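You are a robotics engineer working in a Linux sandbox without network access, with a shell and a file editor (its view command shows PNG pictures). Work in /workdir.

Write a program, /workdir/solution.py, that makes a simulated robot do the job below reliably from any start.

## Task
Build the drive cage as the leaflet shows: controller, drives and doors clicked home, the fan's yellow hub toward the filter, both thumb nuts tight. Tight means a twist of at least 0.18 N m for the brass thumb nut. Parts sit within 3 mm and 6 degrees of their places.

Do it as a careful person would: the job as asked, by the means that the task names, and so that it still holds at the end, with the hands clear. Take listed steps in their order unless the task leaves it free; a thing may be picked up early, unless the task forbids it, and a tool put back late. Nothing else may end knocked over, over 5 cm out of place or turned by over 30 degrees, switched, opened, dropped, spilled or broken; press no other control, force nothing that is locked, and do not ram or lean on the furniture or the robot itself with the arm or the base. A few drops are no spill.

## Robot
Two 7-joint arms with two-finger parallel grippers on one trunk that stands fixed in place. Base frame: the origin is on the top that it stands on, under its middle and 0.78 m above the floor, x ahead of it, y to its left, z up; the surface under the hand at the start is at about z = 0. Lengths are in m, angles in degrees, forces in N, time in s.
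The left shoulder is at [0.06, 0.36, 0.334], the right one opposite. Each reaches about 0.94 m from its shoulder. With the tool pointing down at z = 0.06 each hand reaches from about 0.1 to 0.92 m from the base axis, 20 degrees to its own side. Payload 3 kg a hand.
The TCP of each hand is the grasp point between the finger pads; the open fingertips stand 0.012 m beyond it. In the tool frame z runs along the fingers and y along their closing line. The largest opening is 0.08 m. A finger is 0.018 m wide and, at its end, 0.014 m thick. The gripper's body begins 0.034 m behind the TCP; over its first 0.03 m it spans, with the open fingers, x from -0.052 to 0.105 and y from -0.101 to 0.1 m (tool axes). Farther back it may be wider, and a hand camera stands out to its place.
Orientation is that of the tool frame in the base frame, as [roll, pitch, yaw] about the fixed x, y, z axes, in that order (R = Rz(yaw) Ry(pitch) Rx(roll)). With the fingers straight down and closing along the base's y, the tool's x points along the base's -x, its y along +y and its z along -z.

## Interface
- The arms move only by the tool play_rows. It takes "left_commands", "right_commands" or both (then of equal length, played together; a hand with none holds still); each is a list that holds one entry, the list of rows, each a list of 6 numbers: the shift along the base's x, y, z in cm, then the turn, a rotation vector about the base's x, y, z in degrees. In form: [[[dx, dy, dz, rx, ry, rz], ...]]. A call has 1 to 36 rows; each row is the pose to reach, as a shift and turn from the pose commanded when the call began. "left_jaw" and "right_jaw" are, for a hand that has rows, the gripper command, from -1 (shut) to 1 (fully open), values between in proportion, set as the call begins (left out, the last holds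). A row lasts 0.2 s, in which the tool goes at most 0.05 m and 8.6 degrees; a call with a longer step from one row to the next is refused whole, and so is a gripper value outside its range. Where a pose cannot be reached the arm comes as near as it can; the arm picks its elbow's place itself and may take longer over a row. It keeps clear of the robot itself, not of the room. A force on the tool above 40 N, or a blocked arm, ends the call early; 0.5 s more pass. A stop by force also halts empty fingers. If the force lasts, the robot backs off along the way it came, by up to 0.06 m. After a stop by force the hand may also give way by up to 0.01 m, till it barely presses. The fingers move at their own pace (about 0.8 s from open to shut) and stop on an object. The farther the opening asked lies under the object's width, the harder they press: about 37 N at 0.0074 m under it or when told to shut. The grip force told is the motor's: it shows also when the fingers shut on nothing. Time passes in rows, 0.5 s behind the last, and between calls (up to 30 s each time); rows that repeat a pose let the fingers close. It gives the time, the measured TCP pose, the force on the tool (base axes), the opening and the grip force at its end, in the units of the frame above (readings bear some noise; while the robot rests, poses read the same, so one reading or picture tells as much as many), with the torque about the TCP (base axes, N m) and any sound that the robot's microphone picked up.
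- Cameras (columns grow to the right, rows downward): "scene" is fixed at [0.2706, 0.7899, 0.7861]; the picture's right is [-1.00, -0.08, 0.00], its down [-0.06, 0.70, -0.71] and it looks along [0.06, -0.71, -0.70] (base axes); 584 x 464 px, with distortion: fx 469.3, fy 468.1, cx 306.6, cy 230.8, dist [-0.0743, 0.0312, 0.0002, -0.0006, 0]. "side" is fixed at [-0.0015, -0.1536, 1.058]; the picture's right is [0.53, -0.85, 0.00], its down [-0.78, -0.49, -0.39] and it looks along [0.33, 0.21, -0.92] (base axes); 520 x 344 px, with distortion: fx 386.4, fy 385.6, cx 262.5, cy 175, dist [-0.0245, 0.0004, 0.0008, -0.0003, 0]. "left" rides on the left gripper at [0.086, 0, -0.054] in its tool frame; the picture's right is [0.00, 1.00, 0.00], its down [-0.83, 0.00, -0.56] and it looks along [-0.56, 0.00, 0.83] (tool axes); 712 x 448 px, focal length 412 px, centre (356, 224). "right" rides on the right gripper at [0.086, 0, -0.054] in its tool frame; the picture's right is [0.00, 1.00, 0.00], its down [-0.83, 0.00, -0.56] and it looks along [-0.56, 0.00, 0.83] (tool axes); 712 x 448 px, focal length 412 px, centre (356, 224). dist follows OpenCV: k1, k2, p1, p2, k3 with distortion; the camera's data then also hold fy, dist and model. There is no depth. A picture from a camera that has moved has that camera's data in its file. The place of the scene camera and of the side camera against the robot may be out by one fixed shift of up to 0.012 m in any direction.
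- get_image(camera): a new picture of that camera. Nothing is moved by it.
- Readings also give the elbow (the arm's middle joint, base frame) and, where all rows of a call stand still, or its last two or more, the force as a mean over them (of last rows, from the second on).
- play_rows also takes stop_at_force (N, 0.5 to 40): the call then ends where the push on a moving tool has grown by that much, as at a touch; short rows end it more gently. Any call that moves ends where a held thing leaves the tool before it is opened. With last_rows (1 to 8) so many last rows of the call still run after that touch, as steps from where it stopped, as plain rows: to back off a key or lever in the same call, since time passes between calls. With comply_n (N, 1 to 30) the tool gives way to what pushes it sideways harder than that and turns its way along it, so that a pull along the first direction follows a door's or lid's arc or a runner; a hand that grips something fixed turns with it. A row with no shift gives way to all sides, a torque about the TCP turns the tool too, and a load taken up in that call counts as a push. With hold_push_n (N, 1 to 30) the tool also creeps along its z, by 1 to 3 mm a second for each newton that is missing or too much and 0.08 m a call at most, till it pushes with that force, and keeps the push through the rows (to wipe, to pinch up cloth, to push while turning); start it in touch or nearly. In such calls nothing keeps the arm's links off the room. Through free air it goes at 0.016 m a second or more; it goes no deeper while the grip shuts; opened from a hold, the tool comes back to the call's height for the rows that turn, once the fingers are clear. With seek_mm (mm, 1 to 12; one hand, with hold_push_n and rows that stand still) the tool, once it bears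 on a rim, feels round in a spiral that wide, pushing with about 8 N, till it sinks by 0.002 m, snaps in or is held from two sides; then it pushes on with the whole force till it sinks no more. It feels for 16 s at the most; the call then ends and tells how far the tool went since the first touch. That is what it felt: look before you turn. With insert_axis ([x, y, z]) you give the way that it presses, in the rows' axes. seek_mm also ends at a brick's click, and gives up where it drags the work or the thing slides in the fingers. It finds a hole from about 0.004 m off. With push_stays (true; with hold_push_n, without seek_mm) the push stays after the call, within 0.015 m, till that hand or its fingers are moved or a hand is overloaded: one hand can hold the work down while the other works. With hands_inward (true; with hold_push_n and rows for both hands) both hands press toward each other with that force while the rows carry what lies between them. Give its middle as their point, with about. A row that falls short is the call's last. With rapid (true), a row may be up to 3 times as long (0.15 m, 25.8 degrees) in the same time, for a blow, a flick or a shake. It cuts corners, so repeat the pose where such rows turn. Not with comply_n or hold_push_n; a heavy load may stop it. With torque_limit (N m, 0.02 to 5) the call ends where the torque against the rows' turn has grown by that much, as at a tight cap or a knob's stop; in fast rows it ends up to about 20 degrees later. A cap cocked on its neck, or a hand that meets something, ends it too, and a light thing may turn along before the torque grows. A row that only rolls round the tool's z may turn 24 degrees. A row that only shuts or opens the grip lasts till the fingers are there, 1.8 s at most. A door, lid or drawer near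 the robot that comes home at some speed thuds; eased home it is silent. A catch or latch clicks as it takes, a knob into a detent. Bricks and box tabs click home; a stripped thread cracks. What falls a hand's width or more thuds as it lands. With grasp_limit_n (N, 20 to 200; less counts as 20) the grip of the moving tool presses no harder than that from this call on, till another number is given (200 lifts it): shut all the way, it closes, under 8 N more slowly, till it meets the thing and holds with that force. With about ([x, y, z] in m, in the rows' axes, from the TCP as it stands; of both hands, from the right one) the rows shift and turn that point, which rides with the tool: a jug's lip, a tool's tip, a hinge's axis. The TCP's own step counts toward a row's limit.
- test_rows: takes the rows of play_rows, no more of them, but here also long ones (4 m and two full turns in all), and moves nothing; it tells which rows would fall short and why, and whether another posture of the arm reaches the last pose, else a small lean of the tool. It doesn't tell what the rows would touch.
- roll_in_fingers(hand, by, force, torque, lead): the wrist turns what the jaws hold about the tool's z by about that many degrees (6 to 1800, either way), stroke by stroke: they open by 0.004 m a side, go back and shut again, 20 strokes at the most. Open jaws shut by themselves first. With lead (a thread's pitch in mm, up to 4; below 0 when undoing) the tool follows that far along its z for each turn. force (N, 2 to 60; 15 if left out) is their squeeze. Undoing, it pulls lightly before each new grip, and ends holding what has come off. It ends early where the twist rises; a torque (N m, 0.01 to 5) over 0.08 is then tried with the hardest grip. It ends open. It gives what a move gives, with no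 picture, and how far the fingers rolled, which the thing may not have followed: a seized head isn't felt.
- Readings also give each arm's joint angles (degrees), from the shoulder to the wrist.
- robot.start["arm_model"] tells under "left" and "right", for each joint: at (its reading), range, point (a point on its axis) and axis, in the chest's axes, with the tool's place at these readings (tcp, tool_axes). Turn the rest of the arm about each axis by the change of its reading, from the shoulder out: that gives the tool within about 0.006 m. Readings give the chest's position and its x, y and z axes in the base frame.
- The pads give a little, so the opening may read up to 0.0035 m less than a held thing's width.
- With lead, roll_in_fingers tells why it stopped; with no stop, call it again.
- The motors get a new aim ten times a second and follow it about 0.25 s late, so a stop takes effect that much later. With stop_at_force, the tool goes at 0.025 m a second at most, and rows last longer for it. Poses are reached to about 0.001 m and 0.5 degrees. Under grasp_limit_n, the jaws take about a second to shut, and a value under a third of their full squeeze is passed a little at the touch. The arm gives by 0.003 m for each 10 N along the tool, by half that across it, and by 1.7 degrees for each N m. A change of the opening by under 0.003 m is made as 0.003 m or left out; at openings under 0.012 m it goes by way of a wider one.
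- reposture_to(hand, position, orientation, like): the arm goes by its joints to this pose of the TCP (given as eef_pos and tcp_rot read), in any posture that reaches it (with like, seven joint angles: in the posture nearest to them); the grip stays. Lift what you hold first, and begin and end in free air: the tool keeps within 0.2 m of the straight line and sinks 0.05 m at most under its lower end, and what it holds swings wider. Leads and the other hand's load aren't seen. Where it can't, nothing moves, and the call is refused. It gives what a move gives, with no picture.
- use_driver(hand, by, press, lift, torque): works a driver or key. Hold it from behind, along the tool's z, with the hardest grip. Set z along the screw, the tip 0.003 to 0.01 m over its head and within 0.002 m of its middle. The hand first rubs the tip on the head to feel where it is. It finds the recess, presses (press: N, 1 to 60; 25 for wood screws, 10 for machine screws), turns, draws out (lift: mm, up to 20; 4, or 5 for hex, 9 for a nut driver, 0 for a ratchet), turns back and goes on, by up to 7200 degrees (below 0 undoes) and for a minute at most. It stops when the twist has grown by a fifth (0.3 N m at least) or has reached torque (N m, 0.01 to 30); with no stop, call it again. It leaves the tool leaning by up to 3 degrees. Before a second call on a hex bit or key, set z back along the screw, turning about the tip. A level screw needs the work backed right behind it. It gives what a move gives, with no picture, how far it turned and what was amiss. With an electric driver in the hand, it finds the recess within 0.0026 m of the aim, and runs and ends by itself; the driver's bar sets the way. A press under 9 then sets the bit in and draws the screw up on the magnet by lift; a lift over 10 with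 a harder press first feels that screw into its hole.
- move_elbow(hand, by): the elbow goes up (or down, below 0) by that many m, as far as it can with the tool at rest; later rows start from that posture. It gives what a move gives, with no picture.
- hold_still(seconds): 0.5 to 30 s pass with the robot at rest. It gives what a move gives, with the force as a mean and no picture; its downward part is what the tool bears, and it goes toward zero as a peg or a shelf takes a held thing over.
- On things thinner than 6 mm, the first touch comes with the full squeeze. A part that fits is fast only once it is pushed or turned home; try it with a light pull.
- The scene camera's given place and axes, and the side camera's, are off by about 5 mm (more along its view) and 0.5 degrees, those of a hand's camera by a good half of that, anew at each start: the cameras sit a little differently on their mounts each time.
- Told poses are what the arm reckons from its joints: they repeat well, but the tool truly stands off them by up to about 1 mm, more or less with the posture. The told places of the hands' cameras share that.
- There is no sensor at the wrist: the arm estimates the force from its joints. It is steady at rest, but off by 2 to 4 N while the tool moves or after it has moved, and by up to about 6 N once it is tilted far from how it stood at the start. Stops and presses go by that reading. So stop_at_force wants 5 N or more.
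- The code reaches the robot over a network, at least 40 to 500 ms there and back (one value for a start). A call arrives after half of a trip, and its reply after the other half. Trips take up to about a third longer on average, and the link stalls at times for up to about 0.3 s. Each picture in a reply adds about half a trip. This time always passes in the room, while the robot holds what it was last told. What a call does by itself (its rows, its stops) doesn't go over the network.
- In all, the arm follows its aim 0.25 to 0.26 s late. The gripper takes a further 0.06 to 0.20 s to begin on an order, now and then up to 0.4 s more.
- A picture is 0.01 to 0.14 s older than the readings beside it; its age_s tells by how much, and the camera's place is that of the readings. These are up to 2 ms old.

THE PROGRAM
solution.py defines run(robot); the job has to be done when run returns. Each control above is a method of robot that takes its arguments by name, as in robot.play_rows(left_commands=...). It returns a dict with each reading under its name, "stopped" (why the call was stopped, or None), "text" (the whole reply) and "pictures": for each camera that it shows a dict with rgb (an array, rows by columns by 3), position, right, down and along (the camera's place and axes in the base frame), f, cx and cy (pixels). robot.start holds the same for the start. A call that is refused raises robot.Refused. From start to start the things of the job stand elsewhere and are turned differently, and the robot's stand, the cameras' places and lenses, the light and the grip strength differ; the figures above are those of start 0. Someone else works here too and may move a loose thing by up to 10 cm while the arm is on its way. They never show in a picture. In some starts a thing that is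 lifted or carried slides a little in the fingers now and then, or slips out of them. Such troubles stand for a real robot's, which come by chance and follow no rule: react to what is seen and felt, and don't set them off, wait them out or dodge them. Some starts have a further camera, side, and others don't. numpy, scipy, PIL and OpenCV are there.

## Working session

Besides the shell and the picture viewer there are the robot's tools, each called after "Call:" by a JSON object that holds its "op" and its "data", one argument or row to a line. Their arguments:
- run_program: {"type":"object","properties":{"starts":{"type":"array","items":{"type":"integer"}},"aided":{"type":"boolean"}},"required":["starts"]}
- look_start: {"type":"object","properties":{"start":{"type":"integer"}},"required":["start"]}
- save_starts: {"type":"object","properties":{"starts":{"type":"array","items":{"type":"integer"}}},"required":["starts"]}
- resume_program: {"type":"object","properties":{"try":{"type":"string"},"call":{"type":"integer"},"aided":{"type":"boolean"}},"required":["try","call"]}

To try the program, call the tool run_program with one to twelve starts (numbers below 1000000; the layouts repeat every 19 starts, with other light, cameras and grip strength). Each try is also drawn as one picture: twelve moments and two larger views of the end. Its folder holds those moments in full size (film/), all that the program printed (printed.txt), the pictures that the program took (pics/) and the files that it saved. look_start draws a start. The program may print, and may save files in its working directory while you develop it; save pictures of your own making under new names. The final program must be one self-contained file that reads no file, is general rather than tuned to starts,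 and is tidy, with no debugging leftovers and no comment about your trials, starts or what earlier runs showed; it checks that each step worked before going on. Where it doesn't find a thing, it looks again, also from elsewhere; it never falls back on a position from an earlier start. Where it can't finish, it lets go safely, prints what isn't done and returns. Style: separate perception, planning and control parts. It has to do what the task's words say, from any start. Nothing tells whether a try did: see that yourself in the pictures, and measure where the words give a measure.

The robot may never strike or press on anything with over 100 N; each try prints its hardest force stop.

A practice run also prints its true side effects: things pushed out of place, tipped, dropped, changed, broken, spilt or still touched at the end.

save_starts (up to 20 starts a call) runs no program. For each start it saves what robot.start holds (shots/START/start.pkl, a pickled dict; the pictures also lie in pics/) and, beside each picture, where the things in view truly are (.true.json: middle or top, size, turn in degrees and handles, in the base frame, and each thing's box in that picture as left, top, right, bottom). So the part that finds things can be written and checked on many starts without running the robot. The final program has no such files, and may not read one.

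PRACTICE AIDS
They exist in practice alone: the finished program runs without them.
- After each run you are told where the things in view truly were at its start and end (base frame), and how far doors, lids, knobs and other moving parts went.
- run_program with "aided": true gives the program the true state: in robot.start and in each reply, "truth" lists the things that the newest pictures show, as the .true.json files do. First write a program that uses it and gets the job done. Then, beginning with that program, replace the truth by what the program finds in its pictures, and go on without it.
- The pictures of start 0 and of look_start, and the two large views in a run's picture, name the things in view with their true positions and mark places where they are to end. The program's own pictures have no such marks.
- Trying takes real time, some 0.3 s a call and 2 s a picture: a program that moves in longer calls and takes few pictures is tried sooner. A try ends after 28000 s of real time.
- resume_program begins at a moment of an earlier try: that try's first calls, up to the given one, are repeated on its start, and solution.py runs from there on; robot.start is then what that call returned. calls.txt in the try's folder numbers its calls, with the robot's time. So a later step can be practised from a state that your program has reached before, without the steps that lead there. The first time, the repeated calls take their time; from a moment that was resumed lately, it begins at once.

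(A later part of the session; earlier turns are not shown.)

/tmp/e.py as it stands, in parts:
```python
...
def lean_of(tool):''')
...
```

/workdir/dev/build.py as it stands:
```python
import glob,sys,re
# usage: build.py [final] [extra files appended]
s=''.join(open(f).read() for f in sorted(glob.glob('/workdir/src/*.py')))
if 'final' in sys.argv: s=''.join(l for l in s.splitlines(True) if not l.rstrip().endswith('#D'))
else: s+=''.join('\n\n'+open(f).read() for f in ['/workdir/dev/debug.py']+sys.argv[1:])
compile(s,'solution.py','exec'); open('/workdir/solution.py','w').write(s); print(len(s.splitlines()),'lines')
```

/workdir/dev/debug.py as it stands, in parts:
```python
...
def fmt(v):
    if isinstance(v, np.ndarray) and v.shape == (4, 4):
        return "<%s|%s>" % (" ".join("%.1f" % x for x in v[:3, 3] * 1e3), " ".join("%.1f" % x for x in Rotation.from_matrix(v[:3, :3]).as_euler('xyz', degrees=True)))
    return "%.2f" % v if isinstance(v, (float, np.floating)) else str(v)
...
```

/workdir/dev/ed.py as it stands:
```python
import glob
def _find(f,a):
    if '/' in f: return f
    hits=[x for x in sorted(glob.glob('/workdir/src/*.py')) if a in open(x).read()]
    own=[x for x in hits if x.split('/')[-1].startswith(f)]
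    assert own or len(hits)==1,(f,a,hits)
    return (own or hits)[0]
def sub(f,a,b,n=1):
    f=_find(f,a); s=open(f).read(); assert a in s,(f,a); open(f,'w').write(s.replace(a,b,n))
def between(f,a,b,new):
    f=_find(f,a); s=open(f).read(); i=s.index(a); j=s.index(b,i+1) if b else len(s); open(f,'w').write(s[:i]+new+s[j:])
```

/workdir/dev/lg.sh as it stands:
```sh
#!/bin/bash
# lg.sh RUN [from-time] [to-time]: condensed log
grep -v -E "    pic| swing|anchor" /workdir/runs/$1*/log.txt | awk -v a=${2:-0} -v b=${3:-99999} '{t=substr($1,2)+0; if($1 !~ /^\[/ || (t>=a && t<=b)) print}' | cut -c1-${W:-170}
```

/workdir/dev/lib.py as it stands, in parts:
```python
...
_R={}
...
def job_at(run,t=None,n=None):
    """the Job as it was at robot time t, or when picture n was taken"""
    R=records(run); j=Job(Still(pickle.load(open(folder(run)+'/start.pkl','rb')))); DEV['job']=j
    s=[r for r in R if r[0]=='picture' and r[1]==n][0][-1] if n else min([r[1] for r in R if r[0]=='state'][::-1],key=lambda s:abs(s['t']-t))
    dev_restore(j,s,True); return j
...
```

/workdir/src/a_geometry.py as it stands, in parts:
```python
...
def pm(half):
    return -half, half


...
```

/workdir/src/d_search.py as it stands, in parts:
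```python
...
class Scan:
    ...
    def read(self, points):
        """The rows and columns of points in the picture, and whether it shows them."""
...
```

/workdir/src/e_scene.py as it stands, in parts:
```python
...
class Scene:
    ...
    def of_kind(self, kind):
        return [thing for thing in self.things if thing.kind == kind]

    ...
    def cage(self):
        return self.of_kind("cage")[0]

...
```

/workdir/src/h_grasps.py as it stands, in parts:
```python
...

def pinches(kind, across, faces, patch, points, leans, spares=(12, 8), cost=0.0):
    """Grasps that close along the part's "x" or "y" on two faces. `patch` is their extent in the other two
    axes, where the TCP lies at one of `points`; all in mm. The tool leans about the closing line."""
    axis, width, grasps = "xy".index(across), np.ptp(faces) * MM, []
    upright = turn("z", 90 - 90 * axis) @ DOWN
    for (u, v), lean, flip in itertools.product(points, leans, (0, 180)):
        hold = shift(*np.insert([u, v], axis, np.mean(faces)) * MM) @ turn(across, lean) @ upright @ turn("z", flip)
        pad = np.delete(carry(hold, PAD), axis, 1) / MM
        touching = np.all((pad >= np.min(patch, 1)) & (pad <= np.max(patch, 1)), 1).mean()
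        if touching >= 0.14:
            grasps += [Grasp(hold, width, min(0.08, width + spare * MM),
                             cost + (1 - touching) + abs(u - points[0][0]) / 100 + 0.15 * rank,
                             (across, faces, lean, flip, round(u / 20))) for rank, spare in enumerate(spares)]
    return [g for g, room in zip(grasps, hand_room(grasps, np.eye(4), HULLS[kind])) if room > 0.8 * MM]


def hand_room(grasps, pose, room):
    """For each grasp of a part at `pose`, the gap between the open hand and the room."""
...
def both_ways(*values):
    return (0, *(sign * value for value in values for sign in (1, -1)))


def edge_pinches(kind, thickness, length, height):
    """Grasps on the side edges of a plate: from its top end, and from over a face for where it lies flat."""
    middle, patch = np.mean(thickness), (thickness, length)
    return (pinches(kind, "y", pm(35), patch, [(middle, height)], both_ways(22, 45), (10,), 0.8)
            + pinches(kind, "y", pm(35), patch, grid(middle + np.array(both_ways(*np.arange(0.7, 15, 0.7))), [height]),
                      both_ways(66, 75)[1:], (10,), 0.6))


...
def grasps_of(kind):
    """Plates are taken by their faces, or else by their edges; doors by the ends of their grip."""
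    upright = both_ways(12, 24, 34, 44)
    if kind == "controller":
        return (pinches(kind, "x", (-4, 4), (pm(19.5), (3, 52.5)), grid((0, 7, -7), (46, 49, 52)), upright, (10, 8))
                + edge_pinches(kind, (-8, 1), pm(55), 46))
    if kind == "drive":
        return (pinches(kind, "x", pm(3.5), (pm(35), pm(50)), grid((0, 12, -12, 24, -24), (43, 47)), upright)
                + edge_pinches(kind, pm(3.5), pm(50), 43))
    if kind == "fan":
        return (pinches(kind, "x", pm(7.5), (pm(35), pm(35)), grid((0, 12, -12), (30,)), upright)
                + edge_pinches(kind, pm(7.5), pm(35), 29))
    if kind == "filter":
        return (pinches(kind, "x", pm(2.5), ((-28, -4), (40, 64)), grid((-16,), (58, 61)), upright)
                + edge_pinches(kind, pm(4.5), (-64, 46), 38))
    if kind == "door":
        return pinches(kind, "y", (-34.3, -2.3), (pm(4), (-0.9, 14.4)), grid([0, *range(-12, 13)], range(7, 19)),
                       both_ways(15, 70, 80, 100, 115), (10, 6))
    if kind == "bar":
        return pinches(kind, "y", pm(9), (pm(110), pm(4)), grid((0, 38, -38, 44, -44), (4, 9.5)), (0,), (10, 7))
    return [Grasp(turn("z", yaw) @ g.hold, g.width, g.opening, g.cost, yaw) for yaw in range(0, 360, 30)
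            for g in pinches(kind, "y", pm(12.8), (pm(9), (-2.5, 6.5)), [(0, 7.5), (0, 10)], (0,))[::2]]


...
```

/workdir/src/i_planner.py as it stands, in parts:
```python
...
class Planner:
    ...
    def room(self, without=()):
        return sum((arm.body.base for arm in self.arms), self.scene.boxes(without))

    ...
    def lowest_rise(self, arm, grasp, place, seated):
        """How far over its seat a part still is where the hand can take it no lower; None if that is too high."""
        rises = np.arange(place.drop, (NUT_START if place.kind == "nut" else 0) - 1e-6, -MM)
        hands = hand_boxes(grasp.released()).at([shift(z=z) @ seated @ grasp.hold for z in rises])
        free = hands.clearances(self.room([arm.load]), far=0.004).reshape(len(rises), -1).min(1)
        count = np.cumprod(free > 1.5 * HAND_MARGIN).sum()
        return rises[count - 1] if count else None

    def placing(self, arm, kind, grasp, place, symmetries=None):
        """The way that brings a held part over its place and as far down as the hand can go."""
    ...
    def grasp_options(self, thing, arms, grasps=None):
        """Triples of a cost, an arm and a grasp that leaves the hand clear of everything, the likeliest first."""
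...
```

```bash
cd /workdir; for r in 14 15 16 17 18; do echo == $r; W=150 dev/lg.sh 037_start$r | grep -E "pick|set down|put away|DROPPED|=== fill" | awk '{print}' | grep -v "=== fill" | cut -c1-150 | head -24; done
```

```text
== 14
[96 182] pick controller left <267.7 336.0 63.1|-0.0 -0.2 -79.7> hold <0.0 0.0 49.0|180.0 34.0 90.0> 0.02
[123 191] TROUBLE DROPPED
[138 201] pick controller left <391.1 232.9 3.9|-14.7 89.9 -84.6> hold <-10.0 -0.0 19.6|-91.2 85.0 -91.2> 0.08
[162 208] set down <450.0 265.0 4.0|90.0 90.0 0.0>
[173 212] pick controller right <450.0 265.0 4.0|90.0 90.0 0.0> hold <-12.0 0.0 46.0|180.0 -75.0 0.0> 0.08
[248 248] pick drive left <288.1 219.6 58.1|0.2 -0.0 -80.1> hold <0.0 24.0 47.0|-180.0 -24.0 -90.0> 0.01
[282 262] TROUBLE DROPPED
[444 384] pick drive left <272.2 308.2 58.0|-0.3 0.1 -80.1> hold <0.0 24.0 47.0|-180.0 -34.0 -90.0> 0.01
[501 414] pick drive left <277.5 278.5 58.0|-0.2 -0.1 -80.1> hold <0.0 24.0 47.0|-180.0 -34.0 -90.0> 0.01
[510 420] pick drive left <277.7 278.1 58.0|-0.1 0.0 -80.6> hold <0.0 12.0 47.0|-180.0 -24.0 -90.0> 0.01
[524 430] pick drive left <277.9 278.1 58.1|-0.0 0.0 -79.5> hold <0.0 24.0 47.0|-180.0 -44.0 -90.0> 0.01
[530 438] pick drive right <282.5 249.1 58.0|-0.4 -0.0 -79.9> hold <0.0 0.0 47.0|180.0 0.0 90.0> 0.02
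[552 449] pick drive left <269.6 246.8 58.7|0.1 0.6 -82.8> hold <0.0 0.0 47.0|-180.0 -34.0 -90.0> 0.01
[562 458] pick drive right <269.0 247.6 58.0|-0.0 -0.0 -80.4> hold <0.0 -12.0 47.0|-180.0 -12.0 -90.0> 0.02
[592 472] pick drive right <277.8 278.2 58.0|-0.1 0.0 -80.7> hold <0.0 0.0 47.0|-180.0 -12.0 -90.0> 0.02
[618 480] TROUBLE DROPPED
[642 501] pick drive left <269.5 239.4 58.2|0.2 -7.8 -82.6> hold <0.0 0.0 43.0|-180.0 -34.0 -90.0> 0.02
[672 532] pick drive left <269.1 247.6 58.0|0.1 -0.0 -79.5> hold <0.0 12.0 43.0|-180.0 -24.0 -90.0> 0.02
[772 599] pick drive right <275.2 209.7 52.7|0.8 33.9 -79.6> hold <-6.0 0.0 43.0|180.0 -75.0 0.0> 0.08
[801 607] TROUBLE DROPPED
[850 658] pick drive right <240.6 335.3 59.1|-2.2 -42.2 -79.2> hold <4.5 -0.1 -6.0|-177.4 62.2 1.2> 0.08
[888 683] pick drive right <283.3 206.5 24.9|67.0 88.7 -15.3> hold <-7.3 0.1 7.4|-27.9 79.3 -28.7> 0.08
[931 696] put away <660.0 -215.0 14.2|180.0 0.0 180.0>
[954 709] pick drive right <655.2 -215.8 3.6|-15.8 89.9 -20.9> hold <-12.0 0.0 43.0|180.0 75.0 180.0> 0.08
== 15
[118 198] pick controller left <280.8 390.8 63.1|0.3 -0.0 -115.0> hold <0.0 0.0 49.0|-180.0 -44.0 -90.0> 0.02
[138 204] TROUBLE DROPPED
[223 272] pick drive left <266.9 367.9 58.0|-0.1 0.0 -114.6> hold <0.0 24.0 47.0|-180.0 -34.0 -90.0> 0.01
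[252 281] TROUBLE DROPPED
[271 299] pick drive left <254.7 339.8 58.0|-0.0 -0.1 -114.2> hold <0.0 24.0 47.0|180.0 34.0 90.0> 0.01
[325 329] pick drive left <241.8 312.8 58.0|-0.1 0.0 -114.9> hold <0.0 24.0 47.0|180.0 34.0 90.0> 0.01
[350 338] TROUBLE DROPPED
[396 378] pick drive left <229.1 285.9 58.1|0.1 -0.0 -114.8> hold <0.0 12.0 43.0|-180.0 -34.0 -90.0> 0.02
[454 411] pick drive right <213.8 326.1 71.9|15.3 2.5 -113.3> hold <0.0 12.0 43.0|180.0 44.0 90.0> 0.02
[481 418] TROUBLE DROPPED
[870 744] pick drive right <331.8 275.9 3.6|-87.1 89.9 -131.4> hold <-9.6 -0.0 0.0|-180.0 -90.0 0.1> 0.08
[921 759] put away <660.0 -185.0 14.2|180.0 0.0 180.0>
[943 770] pick drive right <661.4 -184.8 3.6|-158.1 89.9 21.2> hold <-12.0 0.0 43.0|180.0 -75.0 0.0> 0.08
== 16
[98 184] pick controller left <231.9 370.0 63.1|0.0 0.0 -79.9> hold <0.0 0.0 49.0|180.0 44.0 90.0> 0.02
[121 191] TROUBLE DROPPED
[1076 784] pick controller left <238.6 365.1 59.0|0.3 24.1 -76.8> hold <-4.1 0.2 58.3|-147.2 -41.3 -113.1> 0.02
[1101 825] pick controller right <237.9 365.1 56.5|-0.2 24.6 -77.8> hold <-4.2 -0.2 58.2|154.4 15.9 77.0> 0.02
[1440 1104] pick drive left <237.4 343.3 58.0|0.0 0.1 -77.3> hold <0.0 24.0 47.0|-180.0 -44.0 -90.0> 0.01
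[1457 1139] pick drive left <257.0 255.4 58.1|0.2 0.0 -77.4> hold <0.0 24.0 47.0|-180.0 -34.0 -90.0> 0.01
[1497 1150] TROUBLE DROPPED
[2373 1642] pick fan right <335.0 -348.8 43.0|0.0 0.0 -84.8> hold <0.0 0.0 30.0|-180.0 24.0 90.0> 0.03
[2398 1649] TROUBLE DROPPED
== 17
[98 194] pick controller right <241.7 348.3 60.4|0.3 0.7 -90.6> hold <0.0 0.0 49.0|-180.0 24.0 90.0> 0.02
[127 203] TROUBLE DROPPED
[424 389] pick drive right <238.5 288.2 58.1|-0.0 0.0 -90.8> hold <0.0 0.0 47.0|-180.0 -12.0 -90.0> 0.02
[456 397] TROUBLE DROPPED
[494 426] pick drive left <238.4 318.3 58.1|-0.4 -0.1 -90.3> hold <0.0 12.0 43.0|-180.0 -34.0 -90.0> 0.02
[551 454] pick drive right <237.4 251.3 60.3|-1.5 0.0 -90.6> hold <-6.0 0.0 43.0|180.0 0.0 0.0> 0.08
[571 464] pick drive right <238.6 256.3 58.1|-0.1 0.1 -95.5> hold <-6.0 0.0 43.0|180.0 0.0 0.0> 0.08
== 18
[92 193] pick controller left <358.9 309.2 63.0|-0.2 -0.6 -52.0> hold <0.0 7.0 46.0|-180.0 24.0 90.0> 0.02
[117 203] TROUBLE DROPPED
[443 400] pick drive left <413.2 240.3 58.1|-0.0 -0.0 -52.3> hold <0.0 0.0 43.0|-180.0 0.0 -90.0> 0.01
[462 407] TROUBLE DROPPED
[479 425] pick drive left <431.8 216.3 58.2|0.1 -0.4 -52.5> hold <0.0 0.0 43.0|-180.0 0.0 -90.0> 0.02
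[534 452] pick drive left <376.7 288.1 58.1|-0.0 -0.1 -52.6> hold <0.0 0.0 47.0|-180.0 -12.0 -90.0> 0.02
[560 463] TROUBLE DROPPED
[575 471] pick drive left <399.3 256.9 65.8|-0.1 -1.5 -53.1> hold <-6.0 0.0 43.0|180.0 0.0 180.0> 0.08
[644 512] put away <480.0 385.0 14.2|180.0 0.0 180.0>
[690 550] pick drive left <394.9 264.6 58.1|0.2 0.4 -52.4> hold <0.0 24.0 43.0|-180.0 0.0 -90.0> 0.02
[740 587] pick drive left <498.8 385.3 50.4|0.1 -10.0 -0.2> hold <-6.0 0.0 43.0|180.0 0.0 180.0> 0.08
[819 644] put away <210.0 55.0 14.2|180.0 0.0 180.0>
[848 665] pick drive left <473.8 385.5 50.0|-0.1 10.3 0.7> hold <0.0 -12.0 43.0|180.0 0.0 90.0> 0.02
[860 675] pick drive left <227.2 56.1 14.2|-0.5 83.0 0.2> hold <-2.6 -0.0 0.3|-180.0 83.0 -179.9> 0.08
[888 687] TROUBLE DROPPED
[914 709] pick drive left <222.4 58.8 13.6|-1.3 83.2 -1.1> hold <-2.6 -0.0 0.3|-180.0 73.2 -179.8> 0.08
[944 724] put away <480.0 385.0 14.2|180.0 0.0 180.0>
[973 744] pick drive left <478.1 383.9 11.5|-36.0 89.9 -43.3> hold <-9.6 -0.0 -7.3|180.0 -89.9 0.1> 0.08
[994 750] set down <480.0 385.0 3.6|-0.0 90.0 0.0>
[1004 754] pick drive left <480.0 385.0 3.6|-0.0 90.0 0.0> hold <-12.0 0.0 43.0|180.0 -75.0 0.0> 0.08
[1205 929] pick fan left <255.3 -346.1 43.0|0.1 0.0 -95.3> hold <0.0 12.0 30.0|-180.0 0.0 -90.0> 0.03
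[1232 944] pick fan left <254.1 -346.5 43.0|0.0 0.0 -95.2> hold <0.0 0.0 30.0|-180.0 -12.0 -90.0> 0.03
[1253 952] TROUBLE DROPPED
[1284 982] pick fan left <269.2 -345.1 55.3|-0.1 0.4 -97.5> hold <0.0 12.0 30.0|-180.0 0.0 -90.0> 0.03
```

```bash
cd /workdir; cat > /tmp/t1.py <<'E'
exec(open('/workdir/dev/lib.py').read())
j=job_at('037_start14',t=1702.); _R.clear(); P=j.planner
print([(t.kind,fmt(t.pose)) for t in j.scene.things if t.kind in('cage',)])
for kind in ('filter','drive','controller','fan'):
  place=next(p for p in j.places if p.kind==kind)
  seen=set()
  for g in grasps_of(kind):
    if g.family[0]=='y' and abs(g.family[2])>=66 and g.family not in seen and abs(g.hold[0,3])>0.011:
        seen.add(g.family)
        seated=j.scene.cage.pose@place.pose
        out=[]
        for arm in j.arms:
            r=P.lowest_rise(arm,g,place,seated); w=P.placing(arm,kind,g,place)
            out.append((None if r is None else round(r*1e3),w and round(w.cost,1)))
        print(kind,g.family[2:4],fmt(g.hold),out)
E
OMP_NUM_THREADS=1 python3 /tmp/t1.py
```

```text
[('cage', '<290.2 29.9 -0.3|-0.0 -0.0 -90.0>')]
filter (66, 0) <11.2 0.0 38.0|180.0 -66.0 180.0> [(21, np.float64(0.4)), (21, np.float64(2.4))]
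filter (66, 180) <11.2 0.0 38.0|-180.0 66.0 0.0> [(21, np.float64(1.7)), (21, np.float64(2.4))]
filter (75, 0) <11.2 0.0 38.0|180.0 -75.0 180.0> [(20, np.float64(0.4)), (20, np.float64(2.7))]
filter (75, 180) <11.2 0.0 38.0|-180.0 75.0 0.0> [(20, np.float64(1.9)), (20, np.float64(2.8))]
filter (-66, 0) <-11.2 0.0 38.0|180.0 66.0 180.0> [(None, None), (None, None)]
filter (-66, 180) <-11.2 0.0 38.0|180.0 -66.0 0.0> [(30, np.float64(0.8)), (30, np.float64(0.4))]
filter (-75, 0) <-11.2 0.0 38.0|180.0 75.0 180.0> [(None, None), (None, None)]
filter (-75, 180) <-11.2 0.0 38.0|180.0 -75.0 0.0> [(41, None), (41, None)]
drive (66, 0) <11.2 0.0 43.0|180.0 -66.0 180.0> [(44, np.float64(0.4)), (44, np.float64(0.9))]
drive (66, 180) <11.2 0.0 43.0|-180.0 66.0 0.0> [(None, None), (None, None)]
drive (75, 0) <11.2 0.0 43.0|180.0 -75.0 180.0> [(58, np.float64(0.4)), (58, np.float64(0.9))]
drive (75, 180) <11.2 0.0 43.0|-180.0 75.0 0.0> [(None, None), (None, None)]
drive (-66, 0) <-11.2 0.0 43.0|180.0 66.0 180.0> [(54, np.float64(2.8)), (54, np.float64(1.7))]
drive (-66, 180) <-11.2 0.0 43.0|180.0 -66.0 0.0> [(54, np.float64(2.8)), (54, np.float64(0.8))]
drive (-75, 0) <-11.2 0.0 43.0|180.0 75.0 180.0> [(60, np.float64(2.8)), (60, np.float64(1.8))]
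drive (-75, 180) <-11.2 0.0 43.0|180.0 -75.0 0.0> [(60, np.float64(3.0)), (60, np.float64(1.4))]
controller (66, 0) <-11.2 0.0 46.0|180.0 -66.0 180.0> [(32, np.float64(0.7)), (32, np.float64(1.0))]
controller (66, 180) <-11.2 0.0 46.0|-180.0 66.0 0.0> [(None, None), (None, None)]
controller (-66, 0) <-11.2 0.0 46.0|180.0 66.0 180.0> [(22, np.float64(3.4)), (22, np.float64(1.8))]
controller (-66, 180) <-11.2 0.0 46.0|180.0 -66.0 0.0> [(22, np.float64(3.4)), (22, np.float64(1.3))]
controller (75, 0) <-11.2 0.0 46.0|180.0 -75.0 180.0> [(42, None), (42, None)]
controller (75, 180) <-11.2 0.0 46.0|-180.0 75.0 0.0> [(None, None), (None, None)]
controller (-75, 0) <-11.2 0.0 46.0|180.0 75.0 180.0> [(21, np.float64(3.8)), (21, np.float64(2.1))]
controller (-75, 180) <-11.2 0.0 46.0|180.0 -75.0 0.0> [(21, None), (21, np.float64(1.9))]
fan (66, 0) <11.2 0.0 29.0|180.0 -66.0 180.0> [(None, None), (None, None)]
fan (66, 180) <11.2 0.0 29.0|-180.0 66.0 0.0> [(None, None), (None, None)]
fan (-66, 0) <11.2 0.0 29.0|180.0 66.0 180.0> [(None, None), (None, None)]
fan (-66, 180) <11.2 0.0 29.0|180.0 -66.0 0.0> [(27, np.float64(0.9)), (27, np.float64(0.4))]
fan (75, 0) <11.2 0.0 29.0|180.0 -75.0 180.0> [(None, None), (None, None)]
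fan (75, 180) <11.2 0.0 29.0|-180.0 75.0 0.0> [(None, None), (None, None)]
fan (66, 0) <-11.2 0.0 29.0|180.0 -66.0 180.0> [(None, None), (None, None)]
fan (66, 180) <-11.2 0.0 29.0|-180.0 66.0 0.0> [(34, np.float64(1.7)), (34, np.float64(0.9))]
fan (-66, 0) <-11.2 0.0 29.0|180.0 66.0 180.0> [(None, None), (None, None)]
fan (-66, 180) <-11.2 0.0 29.0|180.0 -66.0 0.0> [(27, np.float64(0.8)), (27, np.float64(0.4))]
fan (-75, 0) <-11.2 0.0 29.0|180.0 75.0 180.0> [(None, None), (None, None)]
fan (-75, 180) <-11.2 0.0 29.0|180.0 -75.0 0.0> [(None, None), (None, None)]
```

```bash
cd /workdir; python3 - <<'E'
exec(open('dev/ed.py').read())
sub('h_','edge_pinches(kind, pm(4.5), (-64, 46), 38)','edge_pinches(kind, pm(2.5), (-64, 46), 38)')
sub('h_','''def pinches(kind, across, faces, patch, points, leans, spares=(12, 8), cost=0.0):
    """Grasps that close along the part's "x" or "y" on two faces. `patch` is their extent in the other two
    axes, where the TCP lies at one of `points`; all in mm. The tool leans about the closing line."""''','''def pinches(kind, across, faces, patch, points, leans, spares=(12, 8), cost=0.0, least=0.14):
    """Grasps that close along the part's "x" or "y" on two faces. `patch` is their extent in the other two
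    axes, where the TCP lies at one of `points`; all in mm. The tool leans about the closing line, and at `least`
    such a share of a pad touches."""''')
sub('h_','if touching >= 0.14:','if touching >= least:')
sub('h_','both_ways(66, 75)[1:], (10,), 0.6))','both_ways(66, 75)[1:], (10,), 0.6, least=0.04))')
E
python3 dev/build.py; OMP_NUM_THREADS=1 TO=100 python3 dev/t_plan.py 037_start14:1702:filter 037_start14:950:drive 037_start14:170:controller
```

```text
2990 lines
037_start14:1702:filter <448.6 256.8 2.6|-87.8 89.8 1.0> opts 4 rough 0;
   -> DRAG left <448.6 256.9 17.4|180.0 0.0 -150.0> -> <440.8 301.2 17.4|180.0 0.0 -150.0> 11 s placing 0/324 solve 132/670 picking 4/8 effort_from 0/88 setting_down 0/4
037_start14:950:drive <240.6 335.6 60.1|-1.0 -43.3 -80.3> opts 14 rough 178; <655.2 -215.8 3.6|-15.8 89.9 -20.9> opts 6 rough 12;
   -> right ('y', (-35, 35), -75, 0, -1) <698.0 -219.6 15.6|-180.0 -14.9 174.9> cost 0.8 3 s solve 21/85 placing 13/26 picking 2/15 effort_from 1/1 setting_down 1/1
037_start14:170:controller <450.4 265.1 5.1|153.3 89.8 63.4> opts 12 rough 60;
   -> right ('y', (-35, 35), -75, 180, -1) <450.4 219.1 15.5|-179.9 15.2 -89.9> cost 1.0 0 s placing 6/12 solve 10/20 picking 4/6
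```

```bash
cd /workdir; cat > /tmp/t1.py <<'E'
exec(open('/workdir/dev/lib.py').read())
j=job_at('037_start14',t=1702.); _R.clear(); P=j.planner
t=j.scene.of_kind('filter')[0]
gs=[g for g in grasps_of('filter') if g.family[0]=='y' and g.family[2]<=-66 and g.hold[0,3]<-0.010]
for g,r in zip(gs,hand_room(gs,t.pose,P.room([t]))): print(g.family,fmt(g.hold),round(r*1e3,2),round(g.cost,2),round(lean_of(t.pose@g.hold)))
for c,a,g in P.grasp_options(t,j.arms): print(c,a.hand,g.family)
E
OMP_NUM_THREADS=1 python3 /tmp/t1.py; cat src/g_clearance.py | head -40
```

```text
('y', (-35, 35), -66, 0, -1) <-10.5 0.0 38.0|180.0 66.0 180.0> -1.38 1.56 24
('y', (-35, 35), -66, 180, -1) <-10.5 0.0 38.0|180.0 -66.0 0.0> -1.38 1.56 24
('y', (-35, 35), -75, 0, -1) <-10.5 0.0 38.0|180.0 75.0 180.0> -0.66 1.54 15
('y', (-35, 35), -75, 180, -1) <-10.5 0.0 38.0|180.0 -75.0 0.0> -0.66 1.54 15
('y', (-35, 35), -66, 0, -1) <-11.2 0.0 38.0|180.0 66.0 180.0> -0.68 1.59 24
('y', (-35, 35), -66, 180, -1) <-11.2 0.0 38.0|180.0 -66.0 0.0> -0.68 1.59 24
('y', (-35, 35), -75, 0, -1) <-11.2 0.0 38.0|180.0 75.0 180.0> 0.04 1.59 15
('y', (-35, 35), -75, 180, -1) <-11.2 0.0 38.0|180.0 -75.0 0.0> 0.04 1.59 15
('y', (-35, 35), -66, 0, -1) <-11.9 0.0 38.0|180.0 66.0 180.0> 0.02 1.64 24
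('y', (-35, 35), -66, 180, -1) <-11.9 0.0 38.0|180.0 -66.0 0.0> 0.02 1.64 24
('y', (-35, 35), -75, 0, -1) <-11.9 0.0 38.0|180.0 75.0 180.0> 0.74 1.64 15
('y', (-35, 35), -75, 180, -1) <-11.9 0.0 38.0|180.0 -75.0 0.0> 0.74 1.64 15
('y', (-35, 35), -66, 0, -1) <-12.6 0.0 38.0|180.0 66.0 180.0> 0.72 1.65 24
('y', (-35, 35), -66, 180, -1) <-12.6 0.0 38.0|180.0 -66.0 0.0> 0.72 1.65 24
('y', (-35, 35), -75, 0, -1) <-12.6 0.0 38.0|180.0 75.0 180.0> 1.44 1.67 15
('y', (-35, 35), -75, 180, -1) <-12.6 0.0 38.0|180.0 -75.0 0.0> 1.44 1.67 15
1.8119280671858624 left ('y', (-35, 35), -75, 0, -1)
1.8119280671858624 left ('y', (-35, 35), -75, 180, -1)
2.5822354026945904 right ('y', (-35, 35), -75, 0, -1)
2.5822354026945904 right ('y', (-35, 35), -75, 180, -1)


PALM = Boxes.spanning((pm(22), pm(103), (-62, -34)), (pm(31), pm(103), (-100, -62)), (pm(30), pm(92), (-152, -100)),
                      ((-52, -20), pm(19), (-88, -46)), ((71, 113), pm(15), (-88, -45)), ((20, 75), pm(11), (-95, -56)),
                      (pm(45), pm(45), (-160, -98))).grown(3)


def finger_boxes(opening):
    face = opening / MM / 2
    return Boxes.spanning(*[(pm(width), (s * (face + inner), s * (face + outer)), span) for s in (-1, 1)
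                            for width, inner, outer, span in ((9.2, 0, 14, (-6.5, 12.2)), (10, 2, 17, (-11, -6.5)),
                                                              (10.5, 2, 21.5, (-17, -11)), (10.5, 2, 26, (-36, -17)))])


def hand_boxes(opening):
    return PALM + finger_boxes(opening)


ROLLING = Boxes.spanning((pm(110), pm(110), (-100, -34)))  # the room that the hand sweeps as it rolls
PALM_SHAPE = Shape([Solid(corners / MM, "finger", plain=True) for corners in PALM.grown(-2).corners()])


class ArmBody:
    """The links of an arm as boxes, each with its margin."""

    def __init__(self, linkage):
        self.linkage = linkage
        points, axes = linkage.points, linkage.axes
        upward = axes[2] * np.sign(axes[2] @ (points[3] - points[0]))
        forward = axes[4] * np.sign(axes[4] @ (points[4] - points[3]))

        along = linkage.tool[:3, 2]
        knuckle = points[6] + along * ((points[4] - points[6]) @ along)

        def link(index, origin, y, z, rounding, *spans):
            pose = frame(origin, np.c_[np.cross(y, z), y, z])
            return index, Boxes.spanning(*spans, rounding=rounding).grown(8).at(pose)

        self.links = [
            link(0, points[0], axes[1], np.array([0, 0, 1.0]), 35, (pm(56), pm(130), pm(56)), (pm(56), pm(105), (-140, 0))),
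```

```bash
cd /workdir; sed -i 's/least=0.04))/least=0.02))/' src/h_grasps.py; python3 dev/build.py; OMP_NUM_THREADS=1 TO=100 python3 dev/t_plan.py 037_start14:1702:filter; cat dev/x_drop.py
```

```text
2990 lines
037_start14:1702:filter <448.6 256.8 2.6|-87.8 89.8 1.0> opts 8 rough 0;
   -> left ('y', (-35, 35), -66, 180, -1) <449.4 294.8 16.6|179.8 24.0 88.7> cost 1.0 0 s placing 2/8 solve 3/9 picking 1/2
ATTEMPTS = 7
def real_run(robot):
    job = Job(robot); log_begin(job, robot); m = job.motion
    rnd = np.random.default_rng(int(np.asarray(robot.start['pictures']['left']['rgb']).sum()) % 100000)
    todo = {}
    plain_move = Motion.move
    def move(self, arm, *goals, **k):
        result = plain_move(self, arm, *goals, **k)
        if arm.load and todo.get('drop') and arm.load.kind == todo['kind']:
            todo.pop('drop'); mode = rnd.choice(['low', 'low', 'mid', 'high'])
            big = arm.load.kind in ('controller', 'drive', 'filter', 'fan', 'bar')
            up = {'low': 0.0, 'mid': rnd.uniform(0.02, 0.06), 'high': rnd.uniform(0.1, 0.15)}[mode]
            jerk = rnd.normal(size=2) * {'low': 0.003, 'mid': 0.008, 'high': 0.03}[mode]
            tilt = rnd.normal(size=2) * {'low': 2 if big else 8, 'mid': 6 if big else 12, 'high': 10}[mode]
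            log('SABOTAGE', arm.load.kind, mode, up, jerk * 1e3, tilt)
            try:
                if up: plain_move(self, arm, shift(z=up) @ arm.aim, guard=15)
                plain_move(self, arm, shift(*jerk) @ arm.aim @ turn('x', tilt[0]) @ turn('y', tilt[1]), guard=15)
            except Trouble as t: log('sabotage trouble', t)
            plain_move(self, arm, arm.aim, opening=min(0.08, arm.gap + 0.012))
            plain_move(self, arm, shift(z=0.03) @ arm.aim)
            plain_move(self, arm, arm.aim, opening=0.0)
            raise Trouble('DROPPED')
        return result
    Motion.move = move
    if not job.scene.surveyed: job.surveyor.survey([place.kind for place in job.places])
    for index in DROP_PLACES:
        if index < job.done: continue
        place = job.places[index]; job.done = index; todo.update(drop=not (robot.start['t'] > 1 and not todo), kind=place.kind); t0 = DEV['t']
        try: job.fill(place); log('RESULT ok', place.kind, DEV['t'] - t0)
        except Trouble as trouble:
            log('RESULT FAILED', place.kind, trouble); print('FAILED', place.kind); job.finish(); job.scene.lost.clear()
        except Exception: log('RESULT CRASH', traceback.format_exc()); print('CRASH'); job.finish(); job.scene.lost.clear()
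        if place.kind == 'drive' and len([t for t in job.scene.of_kind('drive') if t.place is None and tilt_of(t.pose) > 10]): log('RESULT a fallen drive is left')
    job.finish()
DROP_PLACES = (0, 1, 2, 3, 4, 5, 6, 7, 8, 11, 12)
import builtins
print = lambda *a, **k: builtins.print(*a, **k) if 'file' in k else None
```

Call:
{"op": "run_program", "data": {
  "starts": [22,31,33,34,35,36,37],
  "aided": true
}}

```text
start 22: the program ran to its end; ended at 1595 s after 646 calls; force stops 0; side effects: none; picture: runs/038_start22/film.png
truly, at the start (base frame, m): cage fan middle [0.281, -0.347, 0.043], turned -86.0 degrees; dust filter middle [0.35, 0.294, 0.072], turned -55.0 degrees; lock bar middle [0.41, -0.305, 0.019], turned -90.0 degrees; slim drive middle [0.441, 0.167, 0.058], turned -55.0 degrees; slim drive middle [0.423, 0.191, 0.058], turned -55.0 degrees; slim drive middle [0.406, 0.216, 0.058], turned -55.0 degrees; slim drive middle [0.388, 0.24, 0.058], turned -55.0 degrees; bay door middle [0.481, -0.281, 0.011], turned 97.0 degrees; bay door middle [0.138, -0.066, 0.011], turned 7.0 degrees; bay door middle [0.174, -0.249, 0.013], turned 130.0 degrees; bay door middle [0.065, -0.09, 0.011], turned -131.0 degrees; brass thumb nut middle [0.228, -0.436, 0.007], turned 76.0 degrees; brass thumb nut middle [0.485, -0.228, 0.007], turned 30.0 degrees; controller board middle [0.371, 0.264, 0.063], turned -55.0 degrees; drive cage leaflet middle [0.657, 0.051, 0.133], turned -94.0 degrees; lock bar rest middle [0.39, -0.305, 0.008], turned -90.0 degrees
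truly, at the end (base frame, m): cage fan middle [0.29, -0.072, 0.097], turned -90.0 degrees; dust filter middle [0.29, -0.1, 0.084], turned -90.0 degrees; lock bar middle [0.311, -0.02, 0.139], turned -90.0 degrees; slim drive middle [0.29, 0.006, 0.07], turned -90.0 degrees; slim drive middle [0.29, 0.03, 0.07], turned -90.0 degrees; slim drive middle [0.29, -0.018, 0.07], turned -90.0 degrees; slim drive middle [0.29, -0.042, 0.07], turned -90.0 degrees; bay door middle [0.29, 0.03, 0.136], turned -90.0 degrees; bay door middle [0.29, 0.006, 0.136], turned -90.0 degrees; bay door middle [0.29, -0.042, 0.136], turned -90.0 degrees; bay door middle [0.29, -0.018, 0.136], turned -90.0 degrees; brass thumb nut middle [0.312, -0.12, 0.15], turned 24.0 degrees; brass thumb nut middle [0.312, 0.08, 0.15], turned 38.0 degrees; controller board middle [0.29, 0.053, 0.075], turned -90.0 degrees; lock bar rest middle [0.39, -0.305, 0.008], turned -90.0 degrees; beeper middle [0.33, 0.584, 0.017], turned -90.0 degrees
nut: the right arm was stopped: stopped in row 6 (right hand): the held thing left the tool; the commanded pose is now the measured one
The drive cage is built.
real time 1058 s, robot 1595 s, 176 pictures

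start 31: the program ran to its end; ended at 1504 s after 593 calls; force stops 1, the hardest at 40 N; side effects: none; picture: runs/038_start31/film.png
truly, at the start (base frame, m): cage fan middle [0.265, -0.228, 0.043], turned -90.0 degrees; dust filter middle [0.354, 0.467, 0.072], turned -125.0 degrees; lock bar middle [0.41, -0.155, 0.019], turned -90.0 degrees; slim drive middle [0.265, 0.339, 0.058], turned -125.0 degrees; slim drive middle [0.282, 0.364, 0.058], turned -125.0 degrees; slim drive middle [0.299, 0.389, 0.058], turned -125.0 degrees; slim drive middle [0.316, 0.413, 0.058], turned -125.0 degrees; bay door middle [0.387, 0.074, 0.011], turned 14.0 degrees; bay door middle [0.307, -0.061, 0.02], turned 14.0 degrees; bay door middle [0.178, -0.143, 0.011], turned -10.0 degrees; bay door middle [0.463, -0.121, 0.011], turned -9.0 degrees; brass thumb nut middle [0.526, -0.205, 0.007], turned 146.0 degrees; brass thumb nut middle [0.368, -0.332, 0.007], turned -1.0 degrees; controller board middle [0.333, 0.437, 0.063], turned -125.0 degrees; drive cage leaflet middle [0.616, 0.115, 0.133], turned -90.0 degrees; lock bar rest middle [0.39, -0.155, 0.008], turned -90.0 degrees
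truly, at the end (base frame, m): cage fan middle [0.29, 0.078, 0.097], turned -90.0 degrees; dust filter middle [0.29, 0.05, 0.084], turned -90.0 degrees; lock bar middle [0.312, 0.129, 0.139], turned -90.0 degrees; slim drive middle [0.29, 0.108, 0.07], turned -90.0 degrees; slim drive middle [0.29, 0.132, 0.07], turned -90.0 degrees; slim drive middle [0.29, 0.156, 0.07], turned -90.0 degrees; slim drive middle [0.29, 0.18, 0.07], turned -90.0 degrees; bay door middle [0.29, 0.156, 0.136], turned -90.0 degrees; bay door middle [0.29, 0.108, 0.136], turned -90.0 degrees; bay door middle [0.29, 0.132, 0.136], turned -90.0 degrees; bay door middle [0.29, 0.18, 0.136], turned -90.0 degrees; brass thumb nut middle [0.312, 0.23, 0.15], turned 174.0 degrees; brass thumb nut middle [0.312, 0.03, 0.15], turned -51.0 degrees; controller board middle [0.29, 0.203, 0.075], turned -90.0 degrees; drive rest middle [0.309, 0.403, 0.014], turned -125.0 degrees
door: it isn't where it was
door: the right arm didn't get there: stopped (right hand): the held thing left the tool; the commanded pose is now the measured one
The drive cage is built.
real time 1015 s, robot 1504 s, 169 pictures

start 33: the program ran to its end; ended at 1501 s after 610 calls; force stops 1, the hardest at 40 N; side effects: none; picture: runs/038_start33/film.png
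truly, at the start (base frame, m): cage fan middle [0.176, -0.206, 0.043], turned -91.0 degrees; dust filter middle [0.261, 0.373, 0.072], turned -80.0 degrees; lock bar middle [0.349, -0.289, 0.019], turned -75.0 degrees; slim drive middle [0.288, 0.219, 0.058], turned -80.0 degrees; slim drive middle [0.283, 0.249, 0.058], turned -80.0 degrees; slim drive middle [0.277, 0.279, 0.058], turned -80.0 degrees; slim drive middle [0.272, 0.308, 0.058], turned -80.0 degrees; bay door middle [0.511, -0.247, 0.011], turned -126.0 degrees; bay door middle [0.046, -0.157, 0.011], turned -74.0 degrees; bay door middle [0.484, -0.159, 0.011], turned 96.0 degrees; bay door middle [0.467, 0.017, 0.011], turned -170.0 degrees; brass thumb nut middle [0.39, 0.001, 0.007], turned 21.0 degrees; brass thumb nut middle [0.467, -0.107, 0.007], turned 157.0 degrees; controller board middle [0.267, 0.337, 0.063], turned -80.0 degrees; drive cage leaflet middle [0.639, 0.115, 0.133], turned -94.0 degrees; lock bar rest middle [0.329, -0.294, 0.008], turned -75.0 degrees
truly, at the end (base frame, m): cage fan middle [0.289, -0.022, 0.097], turned -90.0 degrees; dust filter middle [0.29, -0.05, 0.084], turned -90.0 degrees; lock bar middle [0.312, 0.029, 0.139], turned -90.0 degrees; slim drive middle [0.29, 0.08, 0.07], turned -90.0 degrees; slim drive middle [0.29, 0.032, 0.07], turned -90.0 degrees; slim drive middle [0.29, 0.008, 0.07], turned -90.0 degrees; slim drive middle [0.29, 0.056, 0.07], turned -90.0 degrees; bay door middle [0.29, 0.08, 0.136], turned -90.0 degrees; bay door middle [0.29, 0.008, 0.136], turned -90.0 degrees; bay door middle [0.29, 0.056, 0.136], turned -90.0 degrees; bay door middle [0.29, 0.032, 0.136], turned -90.0 degrees; brass thumb nut middle [0.312, -0.07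, 0.15], turned -33.0 degrees; brass thumb nut middle [0.312, 0.13, 0.15], turned 155.0 degrees; controller board middle [0.29, 0.103, 0.075], turned -90.0 degrees; lock bar rest middle [0.329, -0.294, 0.008], turned -75.0 degrees; drive rest middle [0.274, 0.296, 0.014], turned -80.0 degrees
The drive cage is built.
real time 985 s, robot 1501 s, 169 pictures

start 34: the program ran to its end; ended at 2014 s after 804 calls; force stops 1, the hardest at 40 N; side effects: none; picture: runs/038_start34/film.png
truly, at the start (base frame, m): cage fan middle [0.319, -0.315, 0.043], turned -89.0 degrees; dust filter middle [0.296, 0.427, 0.072], turned -115.0 degrees; lock bar middle [0.46, -0.205, 0.019], turned -90.0 degrees; slim drive middle [0.23, 0.285, 0.058], turned -115.0 degrees; slim drive middle [0.242, 0.312, 0.058], turned -115.0 degrees; slim drive middle [0.255, 0.34, 0.058], turned -115.0 degrees; slim drive middle [0.268, 0.367, 0.058], turned -115.0 degrees; bay door middle [0.541, 0.037, 0.011], turned -66.0 degrees; bay door middle [0.512, -0.022, 0.011], turned -88.0 degrees; bay door middle [0.229, -0.16, 0.011], turned 17.0 degrees; bay door middle [0.203, 0.117, 0.011], turned -7.0 degrees; brass thumb nut middle [0.541, -0.093, 0.007], turned 81.0 degrees; brass thumb nut middle [0.537, -0.223, 0.007], turned -149.0 degrees; controller board middle [0.28, 0.393, 0.063], turned -115.0 degrees; drive cage leaflet middle [0.711, 0.159, 0.133], turned -89.0 degrees; lock bar rest middle [0.44, -0.205, 0.008], turned -90.0 degrees
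truly, at the end (base frame, m): cage fan middle [0.34, 0.028, 0.097], turned -90.0 degrees; dust filter middle [0.34, 0.0, 0.084], turned -90.0 degrees; lock bar middle [0.362, 0.08, 0.139], turned -90.0 degrees; slim drive middle [0.34, 0.13, 0.07], turned -90.0 degrees; slim drive middle [0.34, 0.106, 0.07], turned -90.0 degrees; slim drive middle [0.34, 0.058, 0.07], turned -90.0 degrees; slim drive middle [0.34, 0.082, 0.07], turned -90.0 degrees; bay door middle [0.34, 0.082, 0.136], turned -90.0 degrees; bay door middle [0.34, 0.13, 0.136], turned -90.0 degrees; bay door middle [0.34, 0.106, 0.136], turned -90.0 degrees; bay door middle [0.34, 0.058, 0.136], turned -90.0 degrees; brass thumb nut middle [0.362, 0.18, 0.15], turned 91.0 degrees; brass thumb nut middle [0.362, -0.02, 0.15], turned -111.0 degrees; controller board middle [0.34, 0.153, 0.075], turned -90.0 degrees; drive rest middle [0.262, 0.356, 0.014], turned -115.0 degrees
controller: the left arm was stopped: stopped in row 4 (left hand): the held thing left the tool; the commanded pose is now the measured one
controller: the fingers met something
controller: the fingers met something
controller: the fingers met something
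controller: the fingers met something
controller: the fingers met something
controller: the fingers didn't close on it
controller: it isn't where it was
drive: the hand met something
drive: it isn't where it was
drive: the right arm fell short
The drive cage is built.
real time 1211 s, robot 2014 s, 216 pictures

start 35: the program ran to its end; ended at 1539 s after 644 calls; force stops 0; side effects: none; picture: runs/038_start35/film.png
truly, at the start (base frame, m): cage fan middle [0.335, -0.348, 0.043], turned -85.0 degrees; dust filter middle [0.224, 0.407, 0.072], turned -78.0 degrees; lock bar middle [0.474, -0.221, 0.019], turned -87.0 degrees; slim drive middle [0.257, 0.255, 0.058], turned -78.0 degrees; slim drive middle [0.251, 0.284, 0.058], turned -78.0 degrees; slim drive middle [0.244, 0.313, 0.058], turned -78.0 degrees; slim drive middle [0.238, 0.343, 0.058], turned -78.0 degrees; bay door middle [0.458, -0.06, 0.011], turned -98.0 degrees; bay door middle [0.247, 0.0, 0.011], turned 161.0 degrees; bay door middle [0.273, -0.424, 0.011], turned -28.0 degrees; bay door middle [0.195, -0.137, 0.011], turned 83.0 degrees; brass thumb nut middle [0.434, -0.317, 0.015], turned -96.0 degrees; brass thumb nut middle [0.197, -0.08, 0.007], turned -37.0 degrees; controller board middle [0.232, 0.371, 0.063], turned -78.0 degrees; drive cage leaflet middle [0.712, 0.058, 0.133], turned -91.0 degrees; lock bar rest middle [0.454, -0.222, 0.008], turned -87.0 degrees
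truly, at the end (base frame, m): cage fan middle [0.339, -0.023, 0.097], turned -90.0 degrees; dust filter middle [0.34, -0.05, 0.084], turned -90.0 degrees; lock bar middle [0.362, 0.029, 0.139], turned -90.0 degrees; slim drive middle [0.34, 0.08, 0.07], turned -90.0 degrees; slim drive middle [0.34, 0.056, 0.07], turned -90.0 degrees; slim drive middle [0.34, 0.032, 0.07], turned -90.0 degrees; slim drive middle [0.34, 0.008, 0.07], turned -90.0 degrees; bay door middle [0.34, 0.032, 0.136], turned -90.0 degrees; bay door middle [0.34, 0.08, 0.136], turned -90.0 degrees; bay door middle [0.34, 0.008, 0.136], turned -90.0 degrees; bay door middle [0.34, 0.056, 0.136], turned -90.0 degrees; brass thumb nut middle [0.362, 0.13, 0.15], turned -97.0 degrees; brass thumb nut middle [0.362, -0.07, 0.15], turned -36.0 degrees; controller board middle [0.34, 0.103, 0.075], turned -90.0 degrees; bay door rest middle [0.328, -0.271, 0.01], turned -85.0 degrees
controller: it isn't in its place
door: it isn't where it was
door: the fingers didn't close on it
The drive cage is built.
real time 1047 s, robot 1539 s, 180 pictures

start 36: the program ran to its end; ended at 1636 s after 659 calls; force stops 0; side effects: none; picture: runs/038_start36/film.png
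truly, at the start (base frame, m): cage fan middle [0.31, -0.347, 0.043], turned -82.0 degrees; dust filter middle [0.241, 0.384, 0.072], turned -91.0 degrees; lock bar middle [0.451, -0.284, 0.019], turned -92.0 degrees; slim drive middle [0.239, 0.228, 0.058], turned -91.0 degrees; slim drive middle [0.239, 0.258, 0.058], turned -91.0 degrees; slim drive middle [0.24, 0.288, 0.058], turned -91.0 degrees; slim drive middle [0.24, 0.318, 0.058], turned -91.0 degrees; bay door middle [0.467, 0.083, 0.011], turned 171.0 degrees; bay door middle [0.219, 0.059, 0.011], turned -115.0 degrees; bay door middle [0.274, -0.212, 0.02], turned 99.0 degrees; bay door middle [0.473, -0.097, 0.011], turned -94.0 degrees; brass thumb nut middle [0.25, -0.123, 0.007], turned -78.0 degrees; brass thumb nut middle [0.52, -0.163, 0.007], turned -91.0 degrees; controller board middle [0.241, 0.348, 0.063], turned -91.0 degrees; lock bar rest middle [0.431, -0.284, 0.008], turned -92.0 degrees; drive cage leaflet middle [0.685, 0.005, 0.133], turned -93.0 degrees
truly, at the end (base frame, m): cage fan middle [0.339, -0.022, 0.097], turned -90.0 degrees; dust filter middle [0.34, -0.05, 0.084], turned -90.0 degrees; lock bar middle [0.361, 0.03, 0.139], turned -90.0 degrees; slim drive middle [0.34, 0.032, 0.07], turned -90.0 degrees; slim drive middle [0.34, 0.008, 0.07], turned -90.0 degrees; slim drive middle [0.34, 0.08, 0.07], turned -90.0 degrees; slim drive middle [0.34, 0.056, 0.07], turned -90.0 degrees; bay door middle [0.34, 0.032, 0.136], turned -90.0 degrees; bay door middle [0.34, 0.056, 0.136], turned -91.0 degrees; bay door middle [0.34, 0.008, 0.136], turned -91.0 degrees; bay door middle [0.34, 0.08, 0.136], turned -90.0 degrees; brass thumb nut middle [0.362, -0.07,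 0.15], turned -85.0 degrees; brass thumb nut middle [0.362, 0.13, 0.15], turned -58.0 degrees; controller board middle [0.34, 0.103, 0.075], turned -90.0 degrees; lock bar rest middle [0.431, -0.284, 0.008], turned -92.0 degrees
controller: it isn't in its place
The drive cage is built.
real time 1048 s, robot 1636 s, 182 pictures

start 37: the program ran to its end; ended at 622 s after 274 calls; force stops 0; side effects: cage drive0 is still touched; picture: runs/038_start37/film.png
truly, at the start (base frame, m): cage fan middle [0.254, -0.346, 0.043], turned -95.0 degrees; dust filter middle [0.336, 0.34, 0.072], turned -53.0 degrees; lock bar middle [0.46, -0.255, 0.019], turned -90.0 degrees; slim drive middle [0.431, 0.216, 0.058], turned -53.0 degrees; slim drive middle [0.412, 0.24, 0.058], turned -53.0 degrees; slim drive middle [0.394, 0.264, 0.058], turned -53.0 degrees; slim drive middle [0.376, 0.288, 0.058], turned -53.0 degrees; bay door middle [0.528, -0.15, 0.011], turned -157.0 degrees; bay door middle [0.465, 0.064, 0.011], turned 174.0 degrees; bay door middle [0.551, -0.243, 0.011], turned -75.0 degrees; bay door middle [0.157, -0.052, 0.011], turned 125.0 degrees; brass thumb nut middle [0.302, -0.434, 0.007], turned -23.0 degrees; brass thumb nut middle [0.434, -0.105, 0.007], turned -142.0 degrees; controller board middle [0.358, 0.311, 0.063], turned -53.0 degrees; drive cage leaflet middle [0.652, 0.143, 0.133], turned -89.0 degrees; lock bar rest middle [0.44, -0.255, 0.008], turned -90.0 degrees
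truly, at the end (base frame, m): cage fan middle [0.254, -0.346, 0.043], turned -95.0 degrees; dust filter middle [0.336, 0.34, 0.072], turned -53.0 degrees; lock bar middle [0.46, -0.255, 0.019], turned -90.0 degrees; slim drive middle [0.343, 0.083, 0.241], turned -91.0 degrees; slim drive middle [0.18, 0.055, 0.05], turned -90.0 degrees; slim drive middle [0.394, 0.264, 0.058], turned -53.0 degrees; slim drive middle [0.376, 0.288, 0.058], turned -53.0 degrees; bay door middle [0.528, -0.15, 0.011], turned -157.0 degrees; bay door middle [0.465, 0.064, 0.011], turned 174.0 degrees; bay door middle [0.551, -0.243, 0.011], turned -75.0 degrees; bay door middle [0.157, -0.052, 0.011], turned 125.0 degrees; brass thumb nut middle [0.302, -0.434, 0.007], turned -23.0 degrees; brass thumb nut middle [0.434, -0.105, 0.007], turned -142.0 degrees; controller board middle [0.34, 0.103, 0.075], turned -90.0 degrees; drive cage frame middle [0.34, 0.03, 0.083], turned -90.0 degrees; drive rest middle [0.383, 0.278, 0.014], turned -53.0 degrees
drive: it caught on the way in
drive: it caught on the way in
drive: it caught on the way in
drive: it caught on the way in
drive: there is no room to set it down
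drive: there is no room to set it down
drive: there is no room to set it down
drive: there is no room to set it down
drive: there is no room to set it down
drive: there is no room to set it down
drive: there is no room to set it down
drive: there is no room to set it down
drive: there is no room to set it down
drive: there is no room to set it down
Stopped: the drive doesn't go into its place
Not done: drive, drive, drive, drive, fan, filter, door, door, door, door, bar, nut, nut
Clearing up: there is no room to set it down
Clearing up: there is no room to set it down
Clearing up: there is no room to set it down
real time 648 s, robot 622 s, 86 pictures
```

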